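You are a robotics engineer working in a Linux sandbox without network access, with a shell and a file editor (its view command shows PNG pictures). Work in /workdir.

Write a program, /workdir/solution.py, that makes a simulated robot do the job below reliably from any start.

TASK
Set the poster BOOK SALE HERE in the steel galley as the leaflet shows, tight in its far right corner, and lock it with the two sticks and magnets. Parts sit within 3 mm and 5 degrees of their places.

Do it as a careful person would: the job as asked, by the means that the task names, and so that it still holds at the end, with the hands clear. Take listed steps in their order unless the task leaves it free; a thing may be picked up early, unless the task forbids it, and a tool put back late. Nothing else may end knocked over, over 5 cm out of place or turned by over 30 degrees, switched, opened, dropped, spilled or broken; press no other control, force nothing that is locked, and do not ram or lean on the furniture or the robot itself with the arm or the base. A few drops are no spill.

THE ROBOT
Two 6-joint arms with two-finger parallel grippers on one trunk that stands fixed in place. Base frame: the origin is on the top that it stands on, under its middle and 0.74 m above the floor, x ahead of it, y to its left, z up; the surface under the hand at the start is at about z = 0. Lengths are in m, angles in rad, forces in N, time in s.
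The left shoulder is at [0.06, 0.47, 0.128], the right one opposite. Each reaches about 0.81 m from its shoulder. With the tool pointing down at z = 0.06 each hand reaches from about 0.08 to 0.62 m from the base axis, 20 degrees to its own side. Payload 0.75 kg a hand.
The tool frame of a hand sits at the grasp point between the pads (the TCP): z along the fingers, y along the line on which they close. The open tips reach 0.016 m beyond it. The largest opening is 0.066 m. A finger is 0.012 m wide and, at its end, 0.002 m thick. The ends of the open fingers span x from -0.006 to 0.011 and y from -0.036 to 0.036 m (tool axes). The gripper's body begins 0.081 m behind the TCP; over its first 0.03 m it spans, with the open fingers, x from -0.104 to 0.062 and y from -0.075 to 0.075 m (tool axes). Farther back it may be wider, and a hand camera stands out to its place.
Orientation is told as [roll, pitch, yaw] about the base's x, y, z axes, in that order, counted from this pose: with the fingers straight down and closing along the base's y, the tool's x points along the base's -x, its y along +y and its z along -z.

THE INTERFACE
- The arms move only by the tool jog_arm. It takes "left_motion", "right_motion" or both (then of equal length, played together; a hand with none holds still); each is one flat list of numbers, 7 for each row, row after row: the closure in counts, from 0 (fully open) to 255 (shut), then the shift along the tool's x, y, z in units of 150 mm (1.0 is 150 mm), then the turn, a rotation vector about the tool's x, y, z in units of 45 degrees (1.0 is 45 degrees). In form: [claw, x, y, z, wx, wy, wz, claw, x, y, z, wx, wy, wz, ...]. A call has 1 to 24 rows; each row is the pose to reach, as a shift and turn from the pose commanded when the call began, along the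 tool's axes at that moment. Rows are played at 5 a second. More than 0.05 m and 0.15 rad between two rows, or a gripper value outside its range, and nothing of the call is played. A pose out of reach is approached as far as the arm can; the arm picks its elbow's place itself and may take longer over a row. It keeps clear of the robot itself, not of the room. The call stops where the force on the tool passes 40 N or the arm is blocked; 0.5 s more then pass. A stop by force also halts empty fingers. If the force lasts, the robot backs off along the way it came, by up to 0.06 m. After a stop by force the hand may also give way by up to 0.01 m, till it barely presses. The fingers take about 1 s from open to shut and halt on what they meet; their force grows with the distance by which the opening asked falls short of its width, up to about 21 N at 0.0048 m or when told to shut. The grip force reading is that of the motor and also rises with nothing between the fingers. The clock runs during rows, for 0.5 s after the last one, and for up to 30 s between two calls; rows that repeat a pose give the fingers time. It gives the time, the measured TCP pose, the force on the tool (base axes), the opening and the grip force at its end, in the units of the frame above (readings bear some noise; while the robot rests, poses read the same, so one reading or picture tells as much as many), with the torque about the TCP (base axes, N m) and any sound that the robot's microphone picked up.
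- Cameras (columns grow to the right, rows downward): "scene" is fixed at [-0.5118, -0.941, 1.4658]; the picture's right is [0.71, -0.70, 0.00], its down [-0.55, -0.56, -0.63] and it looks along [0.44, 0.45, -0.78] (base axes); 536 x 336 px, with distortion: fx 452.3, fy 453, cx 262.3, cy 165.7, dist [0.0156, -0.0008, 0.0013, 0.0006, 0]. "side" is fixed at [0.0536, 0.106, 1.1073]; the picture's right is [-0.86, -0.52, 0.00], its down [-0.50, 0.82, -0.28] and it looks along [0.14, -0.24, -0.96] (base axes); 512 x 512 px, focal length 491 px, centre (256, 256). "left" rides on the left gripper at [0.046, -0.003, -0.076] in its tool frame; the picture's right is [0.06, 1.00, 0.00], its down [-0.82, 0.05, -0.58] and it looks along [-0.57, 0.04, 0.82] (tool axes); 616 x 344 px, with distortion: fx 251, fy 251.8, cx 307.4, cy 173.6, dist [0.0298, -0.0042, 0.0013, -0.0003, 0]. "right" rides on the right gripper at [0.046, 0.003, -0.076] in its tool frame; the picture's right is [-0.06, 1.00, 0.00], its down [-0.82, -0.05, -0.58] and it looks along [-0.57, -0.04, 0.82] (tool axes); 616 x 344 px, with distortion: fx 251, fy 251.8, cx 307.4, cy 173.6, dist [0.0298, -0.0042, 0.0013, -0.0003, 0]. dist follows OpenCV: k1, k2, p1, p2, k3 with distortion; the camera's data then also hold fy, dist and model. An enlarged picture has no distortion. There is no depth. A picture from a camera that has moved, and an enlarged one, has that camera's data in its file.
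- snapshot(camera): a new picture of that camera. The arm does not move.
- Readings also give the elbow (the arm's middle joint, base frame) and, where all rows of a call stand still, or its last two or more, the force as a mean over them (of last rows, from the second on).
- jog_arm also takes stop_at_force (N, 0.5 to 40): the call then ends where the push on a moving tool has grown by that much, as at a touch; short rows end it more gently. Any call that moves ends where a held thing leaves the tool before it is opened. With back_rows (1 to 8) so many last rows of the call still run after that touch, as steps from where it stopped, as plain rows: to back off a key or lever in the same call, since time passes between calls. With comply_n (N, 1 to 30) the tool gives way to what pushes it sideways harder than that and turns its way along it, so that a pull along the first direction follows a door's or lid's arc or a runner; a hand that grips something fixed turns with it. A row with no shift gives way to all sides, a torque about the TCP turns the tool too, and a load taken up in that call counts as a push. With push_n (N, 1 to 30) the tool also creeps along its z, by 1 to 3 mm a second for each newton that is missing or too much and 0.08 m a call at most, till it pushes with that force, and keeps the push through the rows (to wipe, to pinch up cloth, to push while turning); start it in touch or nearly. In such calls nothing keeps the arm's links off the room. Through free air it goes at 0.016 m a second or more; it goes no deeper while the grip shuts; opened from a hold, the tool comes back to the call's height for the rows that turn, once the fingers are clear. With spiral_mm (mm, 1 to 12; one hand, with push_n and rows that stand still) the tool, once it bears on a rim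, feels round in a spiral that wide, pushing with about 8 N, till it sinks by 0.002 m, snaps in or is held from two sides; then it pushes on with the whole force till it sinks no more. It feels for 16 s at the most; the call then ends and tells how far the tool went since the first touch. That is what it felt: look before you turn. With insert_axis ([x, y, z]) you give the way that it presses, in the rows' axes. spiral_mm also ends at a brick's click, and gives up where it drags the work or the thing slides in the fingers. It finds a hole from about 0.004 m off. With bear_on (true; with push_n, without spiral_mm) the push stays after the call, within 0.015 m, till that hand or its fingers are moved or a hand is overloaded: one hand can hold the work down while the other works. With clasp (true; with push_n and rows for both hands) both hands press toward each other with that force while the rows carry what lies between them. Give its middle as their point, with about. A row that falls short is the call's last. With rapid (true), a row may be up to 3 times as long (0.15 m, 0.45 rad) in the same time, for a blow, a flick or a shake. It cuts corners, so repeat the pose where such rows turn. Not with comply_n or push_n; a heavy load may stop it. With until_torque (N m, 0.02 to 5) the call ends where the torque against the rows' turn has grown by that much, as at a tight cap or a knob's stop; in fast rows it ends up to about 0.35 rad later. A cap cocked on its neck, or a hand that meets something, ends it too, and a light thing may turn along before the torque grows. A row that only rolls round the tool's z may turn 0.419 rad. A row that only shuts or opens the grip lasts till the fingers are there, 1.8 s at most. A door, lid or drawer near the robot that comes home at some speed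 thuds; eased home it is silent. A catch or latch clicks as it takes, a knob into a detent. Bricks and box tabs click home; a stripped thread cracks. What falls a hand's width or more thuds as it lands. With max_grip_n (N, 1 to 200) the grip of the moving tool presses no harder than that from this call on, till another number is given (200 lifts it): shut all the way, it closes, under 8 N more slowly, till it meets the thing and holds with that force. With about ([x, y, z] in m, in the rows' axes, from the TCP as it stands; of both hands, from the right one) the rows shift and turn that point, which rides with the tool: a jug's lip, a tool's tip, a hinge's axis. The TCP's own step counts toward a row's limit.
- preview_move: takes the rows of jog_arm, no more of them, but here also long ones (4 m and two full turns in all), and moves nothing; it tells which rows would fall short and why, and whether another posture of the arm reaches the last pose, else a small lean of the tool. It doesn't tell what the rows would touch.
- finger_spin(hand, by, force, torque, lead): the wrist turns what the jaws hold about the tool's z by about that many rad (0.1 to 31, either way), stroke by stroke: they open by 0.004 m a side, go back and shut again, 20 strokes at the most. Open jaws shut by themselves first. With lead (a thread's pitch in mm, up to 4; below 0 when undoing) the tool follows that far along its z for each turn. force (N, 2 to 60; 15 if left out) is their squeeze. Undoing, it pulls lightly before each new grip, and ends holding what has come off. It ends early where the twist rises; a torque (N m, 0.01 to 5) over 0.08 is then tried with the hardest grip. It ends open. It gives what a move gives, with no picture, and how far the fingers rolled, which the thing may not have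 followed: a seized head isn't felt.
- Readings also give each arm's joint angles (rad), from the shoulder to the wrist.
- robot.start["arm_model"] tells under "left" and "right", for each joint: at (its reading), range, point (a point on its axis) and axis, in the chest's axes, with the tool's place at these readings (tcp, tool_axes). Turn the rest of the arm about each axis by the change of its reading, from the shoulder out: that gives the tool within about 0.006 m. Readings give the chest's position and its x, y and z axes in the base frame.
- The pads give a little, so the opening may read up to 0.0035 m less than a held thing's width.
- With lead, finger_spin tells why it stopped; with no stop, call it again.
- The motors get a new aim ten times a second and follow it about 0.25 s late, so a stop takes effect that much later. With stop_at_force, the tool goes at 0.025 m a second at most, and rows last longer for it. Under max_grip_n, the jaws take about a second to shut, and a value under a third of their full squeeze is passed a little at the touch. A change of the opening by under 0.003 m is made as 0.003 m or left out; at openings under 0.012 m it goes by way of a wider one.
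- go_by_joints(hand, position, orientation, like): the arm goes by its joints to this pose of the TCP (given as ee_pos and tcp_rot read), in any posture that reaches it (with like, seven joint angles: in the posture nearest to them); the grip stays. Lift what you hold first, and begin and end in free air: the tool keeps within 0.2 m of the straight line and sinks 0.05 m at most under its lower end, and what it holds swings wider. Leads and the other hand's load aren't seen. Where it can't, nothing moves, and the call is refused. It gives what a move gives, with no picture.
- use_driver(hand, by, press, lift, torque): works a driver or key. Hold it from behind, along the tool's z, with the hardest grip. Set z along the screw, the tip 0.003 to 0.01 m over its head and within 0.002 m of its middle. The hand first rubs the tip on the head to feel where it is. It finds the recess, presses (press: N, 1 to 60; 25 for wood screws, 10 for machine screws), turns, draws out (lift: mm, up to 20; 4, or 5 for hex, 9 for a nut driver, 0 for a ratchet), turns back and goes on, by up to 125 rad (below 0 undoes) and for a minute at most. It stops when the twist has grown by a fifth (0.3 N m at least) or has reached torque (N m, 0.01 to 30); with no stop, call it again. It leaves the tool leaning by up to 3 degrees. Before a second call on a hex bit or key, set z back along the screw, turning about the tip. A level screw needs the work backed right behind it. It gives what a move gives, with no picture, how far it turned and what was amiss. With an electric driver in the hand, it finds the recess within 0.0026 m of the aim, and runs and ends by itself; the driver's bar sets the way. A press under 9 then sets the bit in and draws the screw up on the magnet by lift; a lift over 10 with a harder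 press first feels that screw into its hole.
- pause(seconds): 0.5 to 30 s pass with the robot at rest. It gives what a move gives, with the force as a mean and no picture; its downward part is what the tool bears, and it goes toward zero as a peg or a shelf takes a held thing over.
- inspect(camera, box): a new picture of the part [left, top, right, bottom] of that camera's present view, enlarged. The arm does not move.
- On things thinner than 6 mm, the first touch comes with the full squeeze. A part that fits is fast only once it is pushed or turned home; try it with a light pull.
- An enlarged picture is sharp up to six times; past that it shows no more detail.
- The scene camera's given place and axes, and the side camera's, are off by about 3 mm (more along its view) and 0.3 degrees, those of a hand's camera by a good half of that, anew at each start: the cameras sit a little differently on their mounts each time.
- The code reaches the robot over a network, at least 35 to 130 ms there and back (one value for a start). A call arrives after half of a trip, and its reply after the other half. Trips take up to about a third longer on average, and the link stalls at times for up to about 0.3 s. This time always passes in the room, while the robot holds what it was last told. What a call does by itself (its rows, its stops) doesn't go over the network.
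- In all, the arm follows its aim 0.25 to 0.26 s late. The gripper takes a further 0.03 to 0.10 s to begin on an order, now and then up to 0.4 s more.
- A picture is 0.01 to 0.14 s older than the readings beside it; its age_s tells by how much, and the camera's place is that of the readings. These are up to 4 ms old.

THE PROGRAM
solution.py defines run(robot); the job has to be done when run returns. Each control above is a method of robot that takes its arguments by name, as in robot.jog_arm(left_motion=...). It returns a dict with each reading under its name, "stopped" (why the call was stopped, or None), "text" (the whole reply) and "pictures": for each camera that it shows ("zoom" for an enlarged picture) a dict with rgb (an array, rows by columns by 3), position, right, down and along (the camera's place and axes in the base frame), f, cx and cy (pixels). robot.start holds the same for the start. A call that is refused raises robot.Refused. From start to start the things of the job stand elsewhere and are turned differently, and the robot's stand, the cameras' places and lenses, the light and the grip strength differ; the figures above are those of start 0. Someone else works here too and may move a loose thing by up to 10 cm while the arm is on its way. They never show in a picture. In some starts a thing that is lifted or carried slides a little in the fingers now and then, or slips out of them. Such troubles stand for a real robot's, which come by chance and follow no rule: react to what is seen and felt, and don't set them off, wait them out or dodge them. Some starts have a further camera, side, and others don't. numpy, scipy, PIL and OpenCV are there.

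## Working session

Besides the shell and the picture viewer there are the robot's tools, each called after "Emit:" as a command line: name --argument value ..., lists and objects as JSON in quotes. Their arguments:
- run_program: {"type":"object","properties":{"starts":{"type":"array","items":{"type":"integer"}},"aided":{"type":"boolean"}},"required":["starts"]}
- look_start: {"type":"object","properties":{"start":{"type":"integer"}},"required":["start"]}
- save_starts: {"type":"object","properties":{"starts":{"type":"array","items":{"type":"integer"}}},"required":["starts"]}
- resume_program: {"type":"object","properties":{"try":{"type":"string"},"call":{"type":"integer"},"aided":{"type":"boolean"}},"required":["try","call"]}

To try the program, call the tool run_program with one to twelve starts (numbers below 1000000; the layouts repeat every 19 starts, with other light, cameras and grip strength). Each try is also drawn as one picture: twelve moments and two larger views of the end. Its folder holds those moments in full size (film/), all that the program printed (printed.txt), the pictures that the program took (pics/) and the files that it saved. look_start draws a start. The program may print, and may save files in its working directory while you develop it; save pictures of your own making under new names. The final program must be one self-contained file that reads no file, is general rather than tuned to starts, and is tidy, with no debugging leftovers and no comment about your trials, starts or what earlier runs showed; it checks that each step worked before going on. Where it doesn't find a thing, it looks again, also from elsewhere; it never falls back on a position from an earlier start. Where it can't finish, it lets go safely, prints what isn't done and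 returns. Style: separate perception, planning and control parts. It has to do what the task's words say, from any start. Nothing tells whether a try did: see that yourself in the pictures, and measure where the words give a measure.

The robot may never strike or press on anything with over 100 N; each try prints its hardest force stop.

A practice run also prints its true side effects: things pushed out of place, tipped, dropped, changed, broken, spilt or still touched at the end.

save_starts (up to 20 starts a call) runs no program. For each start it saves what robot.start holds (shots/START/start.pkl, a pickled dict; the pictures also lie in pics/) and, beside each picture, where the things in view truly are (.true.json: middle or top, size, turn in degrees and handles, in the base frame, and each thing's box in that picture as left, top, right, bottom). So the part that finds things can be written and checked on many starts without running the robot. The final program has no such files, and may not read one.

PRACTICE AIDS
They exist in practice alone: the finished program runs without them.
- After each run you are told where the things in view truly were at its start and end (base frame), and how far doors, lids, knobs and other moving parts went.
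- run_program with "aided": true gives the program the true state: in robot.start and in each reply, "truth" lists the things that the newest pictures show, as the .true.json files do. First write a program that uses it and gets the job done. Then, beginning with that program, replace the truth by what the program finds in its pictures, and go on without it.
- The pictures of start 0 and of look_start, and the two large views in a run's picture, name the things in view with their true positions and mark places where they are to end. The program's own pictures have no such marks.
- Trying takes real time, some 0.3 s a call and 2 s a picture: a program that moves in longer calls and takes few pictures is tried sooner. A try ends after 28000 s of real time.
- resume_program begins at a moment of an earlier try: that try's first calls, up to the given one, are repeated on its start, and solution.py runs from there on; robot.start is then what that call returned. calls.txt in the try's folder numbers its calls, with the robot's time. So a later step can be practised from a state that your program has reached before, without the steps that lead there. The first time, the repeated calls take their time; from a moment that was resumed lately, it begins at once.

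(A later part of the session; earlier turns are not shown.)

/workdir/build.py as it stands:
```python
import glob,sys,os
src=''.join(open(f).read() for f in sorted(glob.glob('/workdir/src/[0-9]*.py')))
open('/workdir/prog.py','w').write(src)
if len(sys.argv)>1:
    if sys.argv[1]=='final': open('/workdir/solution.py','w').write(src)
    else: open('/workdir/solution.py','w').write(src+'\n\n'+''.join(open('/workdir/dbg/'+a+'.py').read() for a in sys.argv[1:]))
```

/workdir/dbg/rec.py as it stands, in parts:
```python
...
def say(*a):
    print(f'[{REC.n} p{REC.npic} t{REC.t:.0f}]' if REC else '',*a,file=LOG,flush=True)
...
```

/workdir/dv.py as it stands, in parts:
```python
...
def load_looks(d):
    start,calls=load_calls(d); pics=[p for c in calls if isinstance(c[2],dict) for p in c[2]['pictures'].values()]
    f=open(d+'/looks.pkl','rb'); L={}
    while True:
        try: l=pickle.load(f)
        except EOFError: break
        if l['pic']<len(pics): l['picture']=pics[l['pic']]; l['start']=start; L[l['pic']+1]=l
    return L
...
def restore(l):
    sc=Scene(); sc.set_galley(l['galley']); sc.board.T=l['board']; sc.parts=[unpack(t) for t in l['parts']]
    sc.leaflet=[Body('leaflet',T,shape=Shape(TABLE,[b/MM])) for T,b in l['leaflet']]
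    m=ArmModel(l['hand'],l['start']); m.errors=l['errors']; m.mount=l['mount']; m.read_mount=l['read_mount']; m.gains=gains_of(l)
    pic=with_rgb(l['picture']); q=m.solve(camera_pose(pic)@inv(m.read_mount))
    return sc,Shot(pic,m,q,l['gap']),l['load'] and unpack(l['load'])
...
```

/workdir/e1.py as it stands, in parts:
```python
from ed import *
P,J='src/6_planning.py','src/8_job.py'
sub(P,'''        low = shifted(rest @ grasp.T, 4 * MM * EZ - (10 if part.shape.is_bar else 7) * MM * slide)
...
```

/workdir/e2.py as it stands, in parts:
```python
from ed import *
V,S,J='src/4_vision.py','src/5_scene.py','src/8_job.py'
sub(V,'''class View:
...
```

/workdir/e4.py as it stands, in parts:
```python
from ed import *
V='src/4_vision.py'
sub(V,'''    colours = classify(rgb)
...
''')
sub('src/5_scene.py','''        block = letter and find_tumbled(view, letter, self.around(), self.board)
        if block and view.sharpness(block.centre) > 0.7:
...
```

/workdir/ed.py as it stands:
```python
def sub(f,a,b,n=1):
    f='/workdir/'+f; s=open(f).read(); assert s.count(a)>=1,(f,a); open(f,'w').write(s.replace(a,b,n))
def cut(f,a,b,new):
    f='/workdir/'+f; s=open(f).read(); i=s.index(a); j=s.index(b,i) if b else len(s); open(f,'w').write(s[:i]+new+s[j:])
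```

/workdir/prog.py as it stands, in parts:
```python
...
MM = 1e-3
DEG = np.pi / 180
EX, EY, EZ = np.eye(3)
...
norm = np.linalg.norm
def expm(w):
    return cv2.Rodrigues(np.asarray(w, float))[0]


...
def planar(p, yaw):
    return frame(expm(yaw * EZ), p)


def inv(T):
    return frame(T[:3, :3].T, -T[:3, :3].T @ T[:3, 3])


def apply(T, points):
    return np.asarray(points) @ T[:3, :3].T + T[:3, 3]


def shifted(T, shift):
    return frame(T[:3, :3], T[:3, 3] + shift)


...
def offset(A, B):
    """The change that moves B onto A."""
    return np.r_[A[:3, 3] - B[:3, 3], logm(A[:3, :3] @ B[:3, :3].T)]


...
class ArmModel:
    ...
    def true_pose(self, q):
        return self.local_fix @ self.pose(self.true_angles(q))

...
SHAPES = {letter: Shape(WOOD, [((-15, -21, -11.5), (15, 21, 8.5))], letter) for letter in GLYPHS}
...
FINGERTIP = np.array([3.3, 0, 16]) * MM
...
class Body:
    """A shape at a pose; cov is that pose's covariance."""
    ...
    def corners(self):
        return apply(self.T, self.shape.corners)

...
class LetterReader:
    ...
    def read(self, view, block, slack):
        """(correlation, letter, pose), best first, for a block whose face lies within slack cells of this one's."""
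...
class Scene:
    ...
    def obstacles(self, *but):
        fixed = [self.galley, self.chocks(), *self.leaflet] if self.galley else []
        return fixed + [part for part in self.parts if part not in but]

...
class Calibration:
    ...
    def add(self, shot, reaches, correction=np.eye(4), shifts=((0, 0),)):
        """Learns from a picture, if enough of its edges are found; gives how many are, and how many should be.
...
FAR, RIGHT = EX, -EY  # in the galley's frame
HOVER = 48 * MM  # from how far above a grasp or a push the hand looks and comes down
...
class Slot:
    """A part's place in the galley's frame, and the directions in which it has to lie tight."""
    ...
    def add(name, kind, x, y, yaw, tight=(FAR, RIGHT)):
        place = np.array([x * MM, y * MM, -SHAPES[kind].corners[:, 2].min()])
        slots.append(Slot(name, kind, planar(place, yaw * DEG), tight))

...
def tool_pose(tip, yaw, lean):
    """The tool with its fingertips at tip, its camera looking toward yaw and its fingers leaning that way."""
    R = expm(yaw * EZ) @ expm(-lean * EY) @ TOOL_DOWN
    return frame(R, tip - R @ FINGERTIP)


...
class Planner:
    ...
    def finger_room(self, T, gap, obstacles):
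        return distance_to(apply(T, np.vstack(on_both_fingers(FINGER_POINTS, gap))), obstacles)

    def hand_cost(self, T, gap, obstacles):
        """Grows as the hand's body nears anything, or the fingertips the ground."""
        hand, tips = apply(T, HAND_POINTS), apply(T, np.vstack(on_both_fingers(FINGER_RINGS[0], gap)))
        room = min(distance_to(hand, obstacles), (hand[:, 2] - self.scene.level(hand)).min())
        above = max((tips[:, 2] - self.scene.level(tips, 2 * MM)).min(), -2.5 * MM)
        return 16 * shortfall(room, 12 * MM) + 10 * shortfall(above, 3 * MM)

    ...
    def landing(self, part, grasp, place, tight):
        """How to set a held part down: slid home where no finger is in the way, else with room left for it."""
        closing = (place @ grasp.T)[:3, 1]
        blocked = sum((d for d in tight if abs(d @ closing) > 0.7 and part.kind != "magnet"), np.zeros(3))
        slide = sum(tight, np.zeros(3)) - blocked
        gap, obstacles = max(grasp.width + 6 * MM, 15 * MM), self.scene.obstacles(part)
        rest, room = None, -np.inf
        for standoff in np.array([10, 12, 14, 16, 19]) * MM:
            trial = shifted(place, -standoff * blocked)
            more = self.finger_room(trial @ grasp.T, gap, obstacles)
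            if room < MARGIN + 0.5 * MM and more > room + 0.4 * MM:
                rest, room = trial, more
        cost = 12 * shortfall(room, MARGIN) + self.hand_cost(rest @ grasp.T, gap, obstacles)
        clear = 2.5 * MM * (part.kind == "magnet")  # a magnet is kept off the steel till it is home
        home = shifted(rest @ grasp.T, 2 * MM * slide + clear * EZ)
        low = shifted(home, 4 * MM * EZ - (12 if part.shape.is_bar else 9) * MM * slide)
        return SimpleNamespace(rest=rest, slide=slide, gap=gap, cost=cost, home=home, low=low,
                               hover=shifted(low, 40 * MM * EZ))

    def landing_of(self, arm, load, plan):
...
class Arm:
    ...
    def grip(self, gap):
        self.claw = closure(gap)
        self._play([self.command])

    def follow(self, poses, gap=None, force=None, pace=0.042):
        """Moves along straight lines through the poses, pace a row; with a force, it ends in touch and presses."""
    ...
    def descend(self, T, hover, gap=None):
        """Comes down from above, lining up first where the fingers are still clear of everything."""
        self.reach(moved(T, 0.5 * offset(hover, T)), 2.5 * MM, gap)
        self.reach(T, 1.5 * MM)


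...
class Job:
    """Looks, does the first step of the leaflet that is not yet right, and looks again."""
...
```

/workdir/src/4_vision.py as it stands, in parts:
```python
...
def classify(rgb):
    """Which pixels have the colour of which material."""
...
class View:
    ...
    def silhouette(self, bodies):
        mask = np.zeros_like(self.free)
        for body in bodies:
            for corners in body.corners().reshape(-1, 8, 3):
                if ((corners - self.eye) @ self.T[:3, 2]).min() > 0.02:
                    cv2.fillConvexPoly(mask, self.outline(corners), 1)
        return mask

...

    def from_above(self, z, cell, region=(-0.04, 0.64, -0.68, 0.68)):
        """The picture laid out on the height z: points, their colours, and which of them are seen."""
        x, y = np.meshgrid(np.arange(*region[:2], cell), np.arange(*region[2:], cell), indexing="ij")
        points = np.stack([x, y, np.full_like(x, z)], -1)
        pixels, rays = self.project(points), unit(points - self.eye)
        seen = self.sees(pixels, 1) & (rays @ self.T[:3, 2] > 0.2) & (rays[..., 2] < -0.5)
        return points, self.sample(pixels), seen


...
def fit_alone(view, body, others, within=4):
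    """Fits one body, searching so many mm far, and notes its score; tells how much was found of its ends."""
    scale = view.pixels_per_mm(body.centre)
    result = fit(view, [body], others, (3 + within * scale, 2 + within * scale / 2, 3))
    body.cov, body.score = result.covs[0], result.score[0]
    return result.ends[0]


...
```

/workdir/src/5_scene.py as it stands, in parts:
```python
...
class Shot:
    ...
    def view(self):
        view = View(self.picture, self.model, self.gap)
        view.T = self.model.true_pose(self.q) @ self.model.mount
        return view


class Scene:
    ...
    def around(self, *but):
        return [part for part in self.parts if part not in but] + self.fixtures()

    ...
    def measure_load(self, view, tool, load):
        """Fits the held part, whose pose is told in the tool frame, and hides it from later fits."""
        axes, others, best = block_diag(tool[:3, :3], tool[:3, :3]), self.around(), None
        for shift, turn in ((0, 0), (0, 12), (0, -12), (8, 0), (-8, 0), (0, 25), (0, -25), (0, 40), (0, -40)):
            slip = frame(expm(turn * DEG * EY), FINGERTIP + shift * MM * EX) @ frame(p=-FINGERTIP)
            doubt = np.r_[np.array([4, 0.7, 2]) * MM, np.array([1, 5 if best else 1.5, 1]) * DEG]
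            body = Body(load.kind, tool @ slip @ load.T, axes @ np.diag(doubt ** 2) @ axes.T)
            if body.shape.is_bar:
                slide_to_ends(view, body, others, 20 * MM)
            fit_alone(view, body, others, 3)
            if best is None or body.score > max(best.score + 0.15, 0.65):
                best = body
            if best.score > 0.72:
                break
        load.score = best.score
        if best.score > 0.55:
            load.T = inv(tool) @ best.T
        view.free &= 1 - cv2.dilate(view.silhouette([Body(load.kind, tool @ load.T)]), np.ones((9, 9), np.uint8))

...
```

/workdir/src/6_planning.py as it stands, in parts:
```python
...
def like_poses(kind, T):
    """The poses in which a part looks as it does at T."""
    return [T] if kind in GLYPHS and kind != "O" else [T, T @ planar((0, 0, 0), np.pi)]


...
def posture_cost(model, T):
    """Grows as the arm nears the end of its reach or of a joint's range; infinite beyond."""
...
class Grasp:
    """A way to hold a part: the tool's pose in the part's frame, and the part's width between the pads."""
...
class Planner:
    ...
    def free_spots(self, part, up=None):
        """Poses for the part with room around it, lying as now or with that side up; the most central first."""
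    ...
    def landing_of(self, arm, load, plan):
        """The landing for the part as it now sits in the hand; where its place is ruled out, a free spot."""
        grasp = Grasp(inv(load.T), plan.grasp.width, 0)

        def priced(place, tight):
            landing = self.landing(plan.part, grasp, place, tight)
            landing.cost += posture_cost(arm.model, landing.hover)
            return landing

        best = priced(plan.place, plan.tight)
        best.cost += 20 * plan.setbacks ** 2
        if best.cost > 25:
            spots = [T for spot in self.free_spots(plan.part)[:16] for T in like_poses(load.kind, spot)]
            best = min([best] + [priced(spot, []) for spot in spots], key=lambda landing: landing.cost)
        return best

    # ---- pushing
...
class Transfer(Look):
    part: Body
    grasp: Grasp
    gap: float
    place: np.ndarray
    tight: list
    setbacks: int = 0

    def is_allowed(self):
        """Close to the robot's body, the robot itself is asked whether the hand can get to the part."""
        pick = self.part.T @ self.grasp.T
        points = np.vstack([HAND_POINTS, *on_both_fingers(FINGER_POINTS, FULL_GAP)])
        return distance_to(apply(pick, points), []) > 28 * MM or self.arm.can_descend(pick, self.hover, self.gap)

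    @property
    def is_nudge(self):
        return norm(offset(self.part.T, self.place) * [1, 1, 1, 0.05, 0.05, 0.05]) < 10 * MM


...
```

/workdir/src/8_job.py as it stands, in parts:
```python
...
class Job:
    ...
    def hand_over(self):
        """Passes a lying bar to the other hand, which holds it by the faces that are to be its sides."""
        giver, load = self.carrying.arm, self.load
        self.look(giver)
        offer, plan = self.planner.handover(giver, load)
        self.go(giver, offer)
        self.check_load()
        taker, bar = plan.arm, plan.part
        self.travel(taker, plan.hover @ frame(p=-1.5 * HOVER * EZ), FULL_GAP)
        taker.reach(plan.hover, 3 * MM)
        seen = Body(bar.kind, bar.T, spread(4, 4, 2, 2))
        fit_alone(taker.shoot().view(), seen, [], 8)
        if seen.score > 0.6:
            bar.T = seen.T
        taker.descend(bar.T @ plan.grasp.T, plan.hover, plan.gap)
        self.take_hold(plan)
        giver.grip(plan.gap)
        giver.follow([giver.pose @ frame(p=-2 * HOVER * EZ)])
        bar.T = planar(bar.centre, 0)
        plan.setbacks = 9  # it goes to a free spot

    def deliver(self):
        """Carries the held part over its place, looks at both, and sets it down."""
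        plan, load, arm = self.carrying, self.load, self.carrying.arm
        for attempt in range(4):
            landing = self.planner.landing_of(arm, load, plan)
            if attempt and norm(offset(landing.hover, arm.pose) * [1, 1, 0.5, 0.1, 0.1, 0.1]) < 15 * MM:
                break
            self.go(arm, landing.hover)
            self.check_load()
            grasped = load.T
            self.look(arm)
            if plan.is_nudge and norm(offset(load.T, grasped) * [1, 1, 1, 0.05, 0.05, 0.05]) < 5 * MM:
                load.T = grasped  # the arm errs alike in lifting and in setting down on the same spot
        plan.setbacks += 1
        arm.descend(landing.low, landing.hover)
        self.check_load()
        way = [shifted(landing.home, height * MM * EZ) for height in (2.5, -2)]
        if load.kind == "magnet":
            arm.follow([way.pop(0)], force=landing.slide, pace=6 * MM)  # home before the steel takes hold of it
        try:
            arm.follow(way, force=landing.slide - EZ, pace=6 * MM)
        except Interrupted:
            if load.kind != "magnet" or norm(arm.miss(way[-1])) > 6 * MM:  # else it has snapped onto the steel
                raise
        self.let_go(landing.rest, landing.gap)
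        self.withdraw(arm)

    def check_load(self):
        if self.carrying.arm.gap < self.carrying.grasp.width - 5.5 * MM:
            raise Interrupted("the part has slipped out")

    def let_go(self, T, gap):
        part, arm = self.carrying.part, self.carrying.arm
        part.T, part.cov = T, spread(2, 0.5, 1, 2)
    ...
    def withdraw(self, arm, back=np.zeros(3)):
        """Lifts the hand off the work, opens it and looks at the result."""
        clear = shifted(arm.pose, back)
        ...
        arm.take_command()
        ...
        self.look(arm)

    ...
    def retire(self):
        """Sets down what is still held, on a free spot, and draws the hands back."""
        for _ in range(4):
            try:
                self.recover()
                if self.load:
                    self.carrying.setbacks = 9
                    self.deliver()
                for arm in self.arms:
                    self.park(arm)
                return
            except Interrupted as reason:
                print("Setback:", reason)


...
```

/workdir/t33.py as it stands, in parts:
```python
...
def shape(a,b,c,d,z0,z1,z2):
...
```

View /workdir/tmp/a.png

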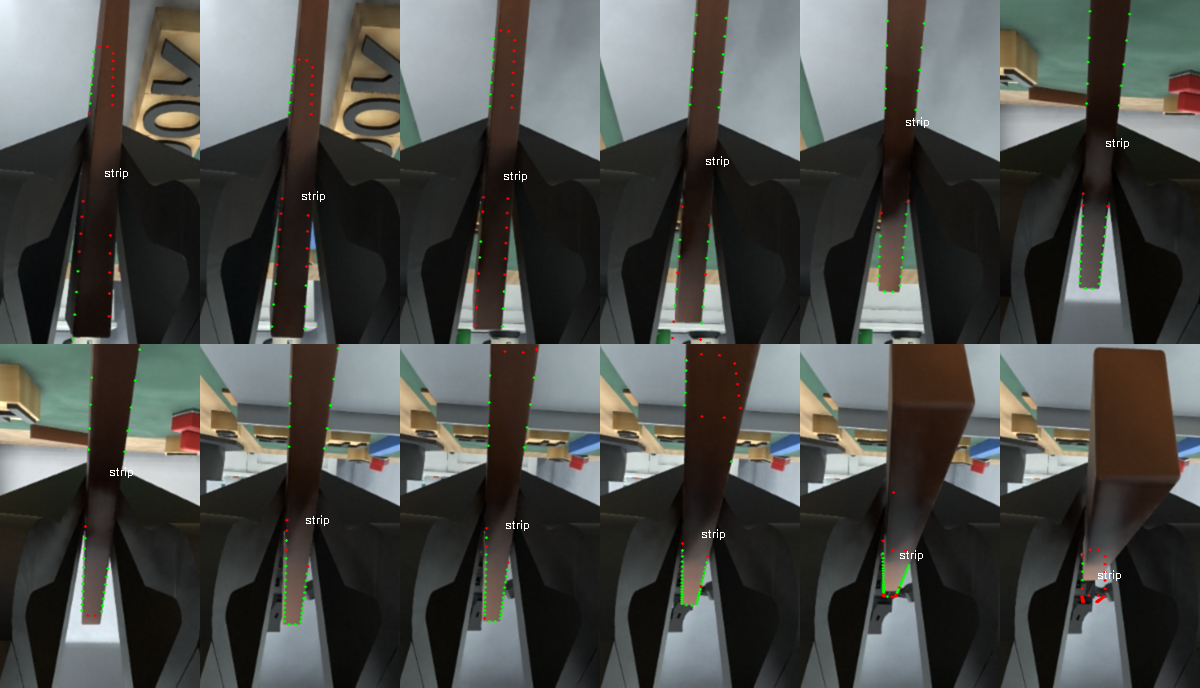

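```bash
cd /workdir && python - <<'E'
from ed import *
sub('src/4_vision.py','''    def from_above(self, z, cell''','''    def patch_share(self, body, others):
        """How much the body covers of the patches of its colour that it touches and others do not explain."""
        drawn = cv2.dilate(self.silhouette([body]), np.ones((5, 5), np.uint8))
        explained = self.silhouette([other for other in others if other.shape.material == body.shape.material])
        mask = classify(self.rgb)[body.shape.material] & self.free & (drawn | (1 - explained))
        labels = cv2.connectedComponents(mask)[1]
        patches = np.isin(labels, labels[drawn * mask > 0])
        return drawn[patches].sum() / max(patches.sum(), 1)

    def from_above(self, z, cell''')
sub('src/5_scene.py','''            fit_alone(view, body, others, 3)
            if best is None or body.score''','''            fit_alone(view, body, others, 3)
            if body.shape.is_bar:
                body.score *= min(view.patch_share(body, others) / 0.9, 1)
            if best is None or body.score''')
E
cat > t41.py <<'E'
from dv import *
out=[]
for d in sorted(glob.glob('runs/02[4-9]_*')):
    if not os.path.exists(d+'/looks.pkl'): continue
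    L=load_looks(d)
    for n,l in L.items():
        if l['load'] and SHAPES[l['load'][0]].is_bar:
            sc,shot,load=restore(l); v=shot.view(); tool=shot.model.true_pose(shot.q); free=v.free.copy(); T0=load.T
            sc.measure_load(v,tool,load); v.free=free
            c=v.patch_share(Body(load.kind,tool@load.T),sc.around())
            out.append(c)
            if c<0.93 or load.score<0.72: print(d,n,load.kind,'cover %.2f s %.2f'%(c,load.score),offset(load.T,T0)*[1e3,1e3,1e3,1/DEG,1/DEG,1/DEG],flush=True)
print(len(out),np.percentile(out,[0,1,5,25,50]))
E
time python t41.py
```

```text
runs/024_start99 50 strip cover 1.00 s 0.53 [0. 0. 0. 0. 0. 0.]
runs/026_start113 50 strip cover 1.00 s 0.70 [ 9.79  0.01 -1.63  0.01  1.   -0.01]
runs/027_start136 86 strip cover 0.99 s 0.64 [-0.44 -0.03 -5.53  0.25 -0.54  0.5 ]
runs/027_start139 53 strip cover 1.00 s 0.69 [ 5.2   0.04 -1.14 -0.1  -0.06  0.04]
runs/029_start155 86 strip cover 1.00 s 0.67 [ -1.08   0.02 -10.09   0.03  -1.84   0.08]
264 [0.99 1.   1.   1.   1.  ]
real	0m48.425s
user	0m41.506s
sys	0m0.720s
```

```bash
cd /workdir && python - <<'E'
from ed import *
sub('src/6_planning.py','''        grasp = Grasp(inv(load.T), plan.grasp.width, 0)

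        def priced(place, tight):
            landing = self.landing(plan.part, grasp, place, tight)
            landing.cost += posture_cost(arm.model, landing.hover)
            return landing

        best = priced(plan.place, plan.tight)
        best.cost += 20 * plan.setbacks ** 2
        if best.cost > 25:
            spots = [T for spot in self.free_spots(plan.part)[:16] for T in like_poses(load.kind, spot)]
            best = min([best] + [priced(spot, []) for spot in spots], key=lambda landing: landing.cost)
        return best
''','''        def priced(grasp, place, tight):
            landing = self.landing(plan.part, grasp, place, tight)
            landing.cost += posture_cost(arm.model, landing.hover)
            return landing

        held = Grasp(inv(load.T), plan.grasp.width, 0)
        best = priced(held, plan.place, plan.tight)
        best.cost += np.inf if plan.is_diverted else 20 * plan.setbacks ** 2
        for grasp, fair_cost in ((held, 25), (plan.grasp, 60)):  # the ground turns a part back to how it was grasped
            if best.cost > fair_cost:
                spots = [T for spot in self.free_spots(plan.part)[:16] for T in like_poses(load.kind, spot)]
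                best = min([best] + [priced(grasp, spot, []) for spot in spots], key=lambda landing: landing.cost)
        return best
''')
sub('src/6_planning.py','''    setbacks: int = 0
''','''    setbacks: int = 0
    is_diverted: bool = False  # whether the part has to go to a free spot
''')
sub('src/8_job.py','''        plan.setbacks = 9  # it goes to a free spot
''','''        plan.is_diverted = True
''')
sub('src/8_job.py','''                    self.carrying.setbacks = 9
''','''                    self.carrying.is_diverted = True
''')
sub('src/8_job.py','''        plan.setbacks += 1
        arm.descend(landing.low, landing.hover)
        self.check_load()
        way = [shifted(landing.home, height * MM * EZ) for height in (2.5, -2)]
        if load.kind == "magnet":
            arm.follow([way.pop(0)], force=landing.slide, pace=6 * MM)  # home before the steel takes hold of it
        try:
            arm.follow(way, force=landing.slide - EZ, pace=6 * MM)
        except Interrupted:
            if load.kind != "magnet" or norm(arm.miss(way[-1])) > 6 * MM:  # else it has snapped onto the steel
                raise
        self.let_go(landing.rest, landing.gap)
        self.withdraw(arm)
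''','''        plan.setbacks += 1
        try:
            self.set_down(arm, landing)
        except Interrupted:
            miss = norm(arm.miss(landing.home))
            snapped = load.kind == "magnet" and miss < 5 * MM
            borne = plan.setbacks > 4 and miss < 25 * MM  # it lies on a free spot, and will go no lower
            if not (snapped or borne):
                raise
        self.let_go(landing.rest, landing.gap)
        self.withdraw(arm)

    def set_down(self, arm, landing):
        arm.descend(landing.low, landing.hover)
        self.check_load()
        way = [shifted(landing.home, height * MM * EZ) for height in (2.5, -2)]
        if self.load.kind == "magnet":
            arm.follow([way.pop(0)], force=landing.slide, pace=6 * MM)  # home before the steel takes hold of it
        arm.follow(way, force=landing.slide - EZ, pace=6 * MM)
''')
E
for r in 027_start137 029_start157 029_start159; do python - <<E
import re
L=open('runs/$r/log.txt').read().split('\n')
import pickle
f=open('runs/$r/calls.pkl','rb'); pickle.load(f); n=0
while True:
    try: name,kw,c=pickle.load(f)
    except EOFError: break
    n+=1
    if isinstance(c,dict) and c.get('stopped'):
        print('$r',n,c['stopped'][:200])
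        for l in L:
            m=re.match(r'\[(\d+) ',l)
            if m and n-3<=int(m[1])<=n+5: print('   ',l[:170])
E
done
```

```text
027_start137 591 stopped in row 4 (left hand): the force on the tool passed its limit at 40 N (the readings are from after the stop); the commanded pose is now the measured one
    [588 p135 t1089]    follow l [  1.2  -0.  -18.7] to [369.6  31.4  38.1] miss [-1.1 -1.  -1.4] rot 0.5  gap 7.0
    [589 p135 t1090]    follow l [1.  1.  1.4] to [369.6  31.4  38.1] miss [-0.7 -0.3  0.1] rot 0.1  gap 7.0
    [590 p135 t1092]    follow l [ 0.8 -8.7 -1.6] to [369.7  22.4  36.6] miss [-0.2  3.1 -1.1] rot 0.7 F gap 7.0
    [592 p135 t1094]    grip 15 -> 14.8
    [593 p135 t1096]    follow l [ 0.  0. 48.] to [368.9  26.   79.3] miss [ 1.1 -2.6 13.7] rot 1.8  gap 14.8
    [595 p135 t1098]    grip 66 -> 65.9
    [596 p136 t1098]   look l fix [-0.2  1.3  0.4] 0.1 cpu 0.4  | side -0.4 -0.1 -0.5 s0.78; magn -0.6 -1.8 -0.2 s0.77; magn -1.9 0.2 -0.3 s0.77;
    [596 p136 t1098] plan the strip after SALE LOOK right cost 0.7
029_start157 621 stopped in row 4 (left hand): the force on the tool passed its limit at 40 N (the readings are from after the stop); the commanded pose is now the measured one
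    [618 p143 t1184]    follow l [ -1.2   0.1 -22.4] to [367.3 130.   59.8] miss [ 0.5 -0.5 -0.4] rot 0.3  gap 7.0
    [619 p143 t1186]    follow l [ -0.5   0.4 -19.6] to [367.3 130.   39.8] miss [ 0.2  0.5 -0.4] rot 0.4  gap 7.0
    [620 p143 t1188]    follow l [-0.1 -9.4 -1.1] to [367.4 121.   38.3] miss [-1.2  1.5 -2.2] rot 0.6 F gap 7.0
    [622 p143 t1190]    grip 15 -> 15.0
    [623 p143 t1192]    follow l [ 0.  0. 48.] to [367.9 124.8  80.6] miss [ 1.6 -0.6  8.9] rot 1.3  gap 15.0
    [625 p143 t1194]    grip 66 -> 66.0
    [626 p144 t1194]   look l fix [ 0.4 -0.6  0.3] 0.3 cpu 0.5  | side -0.9 0.5 -0.0 s0.83; magn -0.2 -1.0 0.1 s0.88; magn 1.4 2.6 0.4 s0.90;
    [626 p144 t1194] plan the strip after SALE LOOK left cost 0.7
029_start159 648 stopped in row 4 (left hand): the force on the tool passed its limit at 40 N (the readings are from after the stop); the commanded pose is now the measured one
    [645 p147 t1228]    follow l [ -2.   -2.9 -19.8] to [369.8 129.5  59.4] miss [ 0.5  0.2 -0.3] rot 0.1  gap 7.1
    [646 p147 t1230]    follow l [ -0.5  -0.2 -19.7] to [369.8 129.5  39.4] miss [1.1 0.6 0.3] rot 0.2  gap 7.1
    [647 p147 t1231]    follow l [-1.1 -9.6 -1.8] to [369.8 120.5  37.9] miss [-0.5  0.7 -0.9] rot 0.3 F gap 7.1
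    [649 p147 t1234]    grip 15 -> 15.0
    [650 p147 t1236]    follow l [ 0.  0. 48.] to [370.6 121.1  80. ] miss [ 0.2 -0.1  9.1] rot 1.4  gap 15.0
    [652 p147 t1238]    grip 66 -> 66.0
    [653 p148 t1238]   look l fix [ 0.9  1.  -0.6] 0.2 cpu 0.5  | side -0.1 -0.1 -0.0 s0.78; magn -0.3 -1.7 -0.1 s0.77; magn 2.6 0.2 0.2 s0.92;
    [653 p148 t1238] plan the strip after SALE LOOK right cost 0.7
```

```bash
cd /workdir && python - <<'E'
from ed import *
sub('src/6_planning.py','''        return SimpleNamespace(rest=rest, slide=slide, gap=gap, cost=cost, home=home, low=low,
                               hover=shifted(low, 40 * MM * EZ))
''','''        return SimpleNamespace(rest=rest, slide=slide, gap=gap, cost=cost, hover=shifted(low, 40 * MM * EZ), low=low,
                               way=[shifted(home, height * MM * EZ) for height in (2.5, -2)])
''')
sub('src/8_job.py','''            miss = norm(arm.miss(landing.home))
            snapped = load.kind == "magnet" and miss < 5 * MM
            borne = plan.setbacks > 4 and miss < 25 * MM  # it lies on a free spot, and will go no lower
''','''            miss = norm(arm.miss(landing.way[-1]))
            snapped = load.kind == "magnet" and miss < 6 * MM  # onto the steel
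            borne = plan.setbacks > 4 and miss < 25 * MM  # by the ground of a free spot, and it will go no lower
''')
sub('src/8_job.py','''        way = [shifted(landing.home, height * MM * EZ) for height in (2.5, -2)]
        if self.load.kind''','''        way = list(landing.way)
        if self.load.kind''')
E
grep -n "\.home\|setbacks" src/*.py; python build.py; awk 'length>120' prog.py; ls dbg; for f in dbg/*.py; do echo "== $f"; case $f in dbg/rec.py|dbg/full.py) ;; *) head -40 $f;; esac; done | head -150
```

```text
src/6_planning.py:360:        best.cost += np.inf if plan.is_diverted else 20 * plan.setbacks ** 2
src/6_planning.py:494:    setbacks: int = 0
src/8_job.py:263:        plan.setbacks += 1
src/8_job.py:269:            borne = plan.setbacks > 4 and miss < 25 * MM  # by the ground of a free spot, and it will go no lower
src/8_job.py:405:        setbacks, shaken = 0, True
src/8_job.py:415:                setbacks, shaken = setbacks + 1, True
src/8_job.py:416:                if setbacks > 40:
edge.py
full.py
mag.py
preview.py
rec.py
surveyonly.py
tumble.py
== dbg/edge.py
# experiment: topple a strip over the board's edge, then set it against the far wall
import random as _rnd
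def run(robot):
    global REC
    REC=Recorder(robot); job=Job(REC); rng=_rnd.Random(_os.getcwd()); sc=job.scene
    def tr(tag):
        t=REC.r.snapshot(camera='scene')['truth']; t=t['things'] if isinstance(t,dict) else t
        print(tag,*['%s y%.0f t%.0f;'%(x['centre'],x['yaw'],x['tilt']) for x in t if 'strip' in x['name']])
    try:
        job.recover(); job.survey()
        strips=[p for p in sc.parts if p.kind=='strip']; lo,hi=sc.board.corners()[:,0].min(),sc.board.corners()[:,0].max()
        spots=[]
        for x in (hi+rng.uniform(0,2)*MM,lo-rng.uniform(0,2)*MM):
            for y in np.arange(-.25,.36,.02):
                T=planar((x,y,.017),np.pi/2+rng.uniform(-1,1)*DEG)
                if distance_to(apply(T,SHAPES['strip'].core),sc.obstacles(strips[0]))>.02: spots.append(T)
        for k in range(3):
            plan=job.planner._carry(strips[:1],spots,[]); job.go(plan.arm,plan.hover); job.look(plan.arm)
            if strips[0] not in sc.parts: strips=[p for p in sc.parts if p.kind=='strip']
        plan=job.planner._carry(strips[:1],spots,[]); job.pick(plan); job.deliver(); tr('toppled')
        part=plan.part; P=plan.place[:3,3]
        job.slots=[Slot('strip','strip',planar(np.array([-4,60,8])*MM,np.pi/2),(FAR,RIGHT))]
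        other=[p.centre for p in sc.parts if p.kind=='strip' and norm(p.centre-P)>.05]
        loose=job.loose; job.loose=lambda kind:[p for p in loose(kind) if all(norm(p.centre-c)>.02 for c in other)]
        job.work(); print('done')
    except Exception: print(_tb.format_exc()[-700:])
    job.retire()
== dbg/full.py
== dbg/mag.py
# aided experiment: which motion shifts the parts; forced nudges with variants
import random as _rnd
MAG=open('mag.txt','w')
STATE=SimpleNamespace(prev=None,forced=0,up='A',down='a',rng=_rnd.Random(_os.getcwd()),job=None)
def probe(tag):
    t=REC.r.snapshot(camera='scene')['truth']; t=t['things'] if isinstance(t,dict) else t
    now=[(x['name'],np.array(x['centre'])*1e3) for x in t]; out=[]
    if STATE.prev:
        for n,c in now:
            same=[c0 for n0,c0 in STATE.prev if n0==n and norm(c0-c)<12]
            if same and STATE.job.scene.in_galley(c/1e3):
                d=(c-min(same,key=lambda c0:norm(c0-c))).round().astype(int)
                if d.any(): out.append('%s%s'%(n.split()[1][:4],tuple(d.tolist())))
    STATE.prev=now+[(n0,c0) for n0,c0 in (STATE.prev or []) if not any(n==n0 and norm(c0-c)<12 for n,c in now)]
    print('[%d p%d]'%(REC.n,REC.npic),tag,*out,file=MAG,flush=True)
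_pick=Job.pick
def pick(s,plan):
    STATE.job=s
    if not (plan.part.kind=='magnet' and s.scene.in_galley(plan.part.centre)): return _pick(s,plan)
    arm=plan.arm; probe('before')
    arm.descend(plan.part.T@plan.grasp.T,plan.hover,plan.gap); s.take_hold(plan); probe('gripped')
    s.scene.parts.remove(plan.part)
    v='B'; arm.follow([shifted(arm.pose,16*MM*EZ)],pace=1.5*MM)
    arm.follow([plan.hover]); probe('LIFT '+v+' '+arm.hand)
Job.pick=pick
_deliver=Job.deliver
def deliver(s):
    if s.load.kind!='magnet' or not s.carrying.tight: return _deliver(s)
    plan,load,arm=s.carrying,s.load,s.carrying.arm
    for attempt in range(4):
        landing=s.planner.landing_of(arm,load,plan)
        if attempt and norm(offset(landing.hover,arm.pose)*[1,1,.5,.1,.1,.1])<15*MM: break
        s.go(arm,landing.hover); s.check_load(); grasped=load.T; s.look(arm)
        if plan.is_nudge and norm(offset(load.T,grasped)*[1,1,1,.05,.05,.05])<5*MM: load.T=grasped
    plan.setbacks+=1
    probe('hover'); arm.descend(landing.low,landing.hover); s.check_load(); probe('low')
    v=STATE.rng.choice('cde'); way=[shifted(landing.home,h*MM*EZ) for h in (2.5,-2)]
    if v=='e':
        arm.follow(way[:1],force=landing.slide,pace=6*MM); probe('slid')
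        arm.follow(way[1:],force=landing.slide-EZ,pace=6*MM)
== dbg/preview.py
import pickle
def run(robot):
    job=Job(robot); out=[]; rng=np.random.default_rng(0)
    for arm in job.arms: arm.take_command(); job.park(arm)
    arm=job.arms[1]; n=0
    while n<700:
        if n%3<2:
            r=rng.uniform(0.12,0.24); az=rng.uniform(-70,15)*DEG; p=np.array([0.06+r*np.cos(az),0.47+r*np.sin(az),rng.choice([0.01,0.02,0.06])])
        else:
            r=rng.uniform(0.09,0.2); az=rng.uniform(-50,80)*DEG; p=np.array([r*np.cos(az),r*np.sin(az),rng.choice([0.01,0.06])])
        yaw=rng.uniform(-np.pi,np.pi); lean=rng.uniform(-28,35)*DEG
        T=tool_pose(p,yaw,lean)
        if posture_cost(arm.model,T)==np.inf: continue
        room=distance_to(apply(T,HAND_POINTS),[])
        if room<-0.005: continue
        q=arm.model.solve(T); q0=arm.q
        way=[arm.model.pose(q0+(arm.model.solve(shifted(T,0.1*EZ))-q0)*s) for s in (0.33,0.66,1)] if arm.model.solve(shifted(T,0.1*EZ)) is not None else []
        steps=[inv(arm.command)@W for W in way+[T]]
        rows=[[0,*s[:3,3]/0.15,*logm(s[:3,:3])/(45*DEG)] for s in steps]
        try: r=robot.preview_move(left_motion=np.ravel(rows).round(6).tolist())
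        except robot.Refused as e: r={'text':'REFUSED '+str(e)}
        n+=1
        out.append((p,yaw,lean,T,q,room,len(rows),{k:v for k,v in r.items() if k!='pictures'}))
    pickle.dump((out,{k:v for k,v in robot.start.items() if k!='pictures'}),open('prev.pkl','wb'))
    print(out[0][-1])
== dbg/rec.py
== dbg/surveyonly.py
def work(s):
    for arm in s.arms: arm.take_command()
    s.survey()
    for a in s.arms: say(a.lag.weights*1e3)
Job.work=work
== dbg/tumble.py
def _do(job,make,n=8):
    slot=job.slots[0]
    for _ in range(n):
        try:
            if job.load: 
                job.step()
                if not job.load: return True
            else:
                p=make()
                if p is None: say('no plan'); return False
                say('plan T',p.arm.hand,'cost %.1f'%p.cost,desc(p.part),'w %.0f gap %.0f lean %.0f -> %.0f'%(p.grasp.width*1e3,p.gap*1e3,np.arcsin(-(p.part.T@p.grasp.T)[2,0])/DEG,np.arcsin(-(p.place@p.grasp.T)[2,0])/DEG),p.place[:3,3]*1e3)
                job.carry_out(slot,p)
        except Interrupted as e:
            job.why=str(e); job.recover()
def _tumble(job,part,goal,turn,table=False):
    global grasps_of
    old=grasps_of
    if not part.shape.is_bar: grasps_of=grasps_of_tumbled
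    def make():
        up=turn_toward(part.up,goal,turn*DEG)@part.up
        S=job.planner.free_spots(part,up)
        if table: S=[T for T in S if job.scene.level(T[:3,3])==0] or S
        return job.planner._carry([part],S[:16],[])
    ok=_do(job,make); grasps_of=old
    say('TUMBLED',ok,desc(part),part in job.scene.parts)
def _right(job,kind):
    for _ in range(7):
        try:
            while job.scene.lost: job.search_near(job.scene.lost[0])
        except Interrupted as e: job.why=str(e); job.recover(); continue
        t=[p for p in job.scene.parts if p.is_tumbled and p.kind==kind]
        if not t: break
        def make():
            t=[p for p in job.scene.parts if p.is_tumbled and p.kind==kind]
            return job.planner.righting(t[0]) if t else None
        _do(job,make)
    say('RIGHTED',kind,*[desc(p) for p in job.scene.parts if p.kind==kind])
def work(job):
    job.recover(); job.survey(); sc=job.scene
    def central(f): return min((p for p in sc.parts if f(p) and not p.is_tumbled and p not in used),key=lambda p:abs(p.centre[0]-.3)+abs(abs(p.centre[1])-.25))
```

```bash
cd /workdir && cat > dbg/twist.py <<'E'
# experiment: grasp at another lean/offset than the program believes
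import random as _rnd
RNG=_rnd.Random(_os.getcwd()); HIT=set()
_pick=Job.pick
def pick(s,plan):
    part,arm=plan.part,plan.arm
    if part.kind in HIT or part.is_tumbled: return _pick(s,plan)
    T=part.T@plan.grasp.T; tip=apply(T,FINGERTIP); yaw=np.arctan2(-T[0,1],T[1,1]); ahead=expm(yaw*EZ)[:,0]
    opts=[(l,sh) for l in (-40,-35,-28,45,52) for sh in ((0,50,60) if part.shape.is_bar else (0,)) if abs(l-plan.grasp.lean/DEG)>30]
    RNG.shuffle(opts)
    for l,sh in opts:
        A=tool_pose(tip+sh*MM*ahead-2*MM*EZ,yaw,l*DEG)
        if s.planner.hand_cost(A,plan.gap,s.scene.obstacles())<6 and max(posture_cost(arm.model,shifted(A,h*EZ)) for h in (0,.09))<4 and s.planner.finger_room(A,plan.gap,s.scene.obstacles(part))>.002 and posture_cost(arm.model,shifted(T,.09*EZ))<5: break
    else:
        say('no twist'); HIT.add(part.kind); return _pick(s,plan)
    HIT.add(part.kind); say('TWIST',part.kind,'lean %.0f -> %d shift %d'%(plan.grasp.lean/DEG,l,sh))
    arm.follow([shifted(A,HOVER*EZ)]); arm.descend(A,shifted(A,HOVER*EZ),plan.gap); arm.grip(0)
    s.load=Body(part.kind,inv(plan.grasp.T)); s.carrying=plan; s.scene.parts.remove(part)
    arm.follow([shifted(A,.09*EZ)]); arm.follow([shifted(T,.09*EZ)])
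Job.pick=pick
_init=Job.__init__
def init(s,robot):
    _init(s,robot)
    def S(n,k,x,y,yaw): return Slot(n,k,planar(np.array([x*MM,y*MM,-SHAPES[k].corners[:,2].min()]),yaw*DEG),(FAR,RIGHT))
    s.slots=[S('strip','strip',-4,60,90),S('stick','foot stick',-18,59,90),S('L','L',-49,15,-90)]
Job.__init__=init
E
python build.py rec full twist && python -c "import solution"
```

```text
(no output)
```

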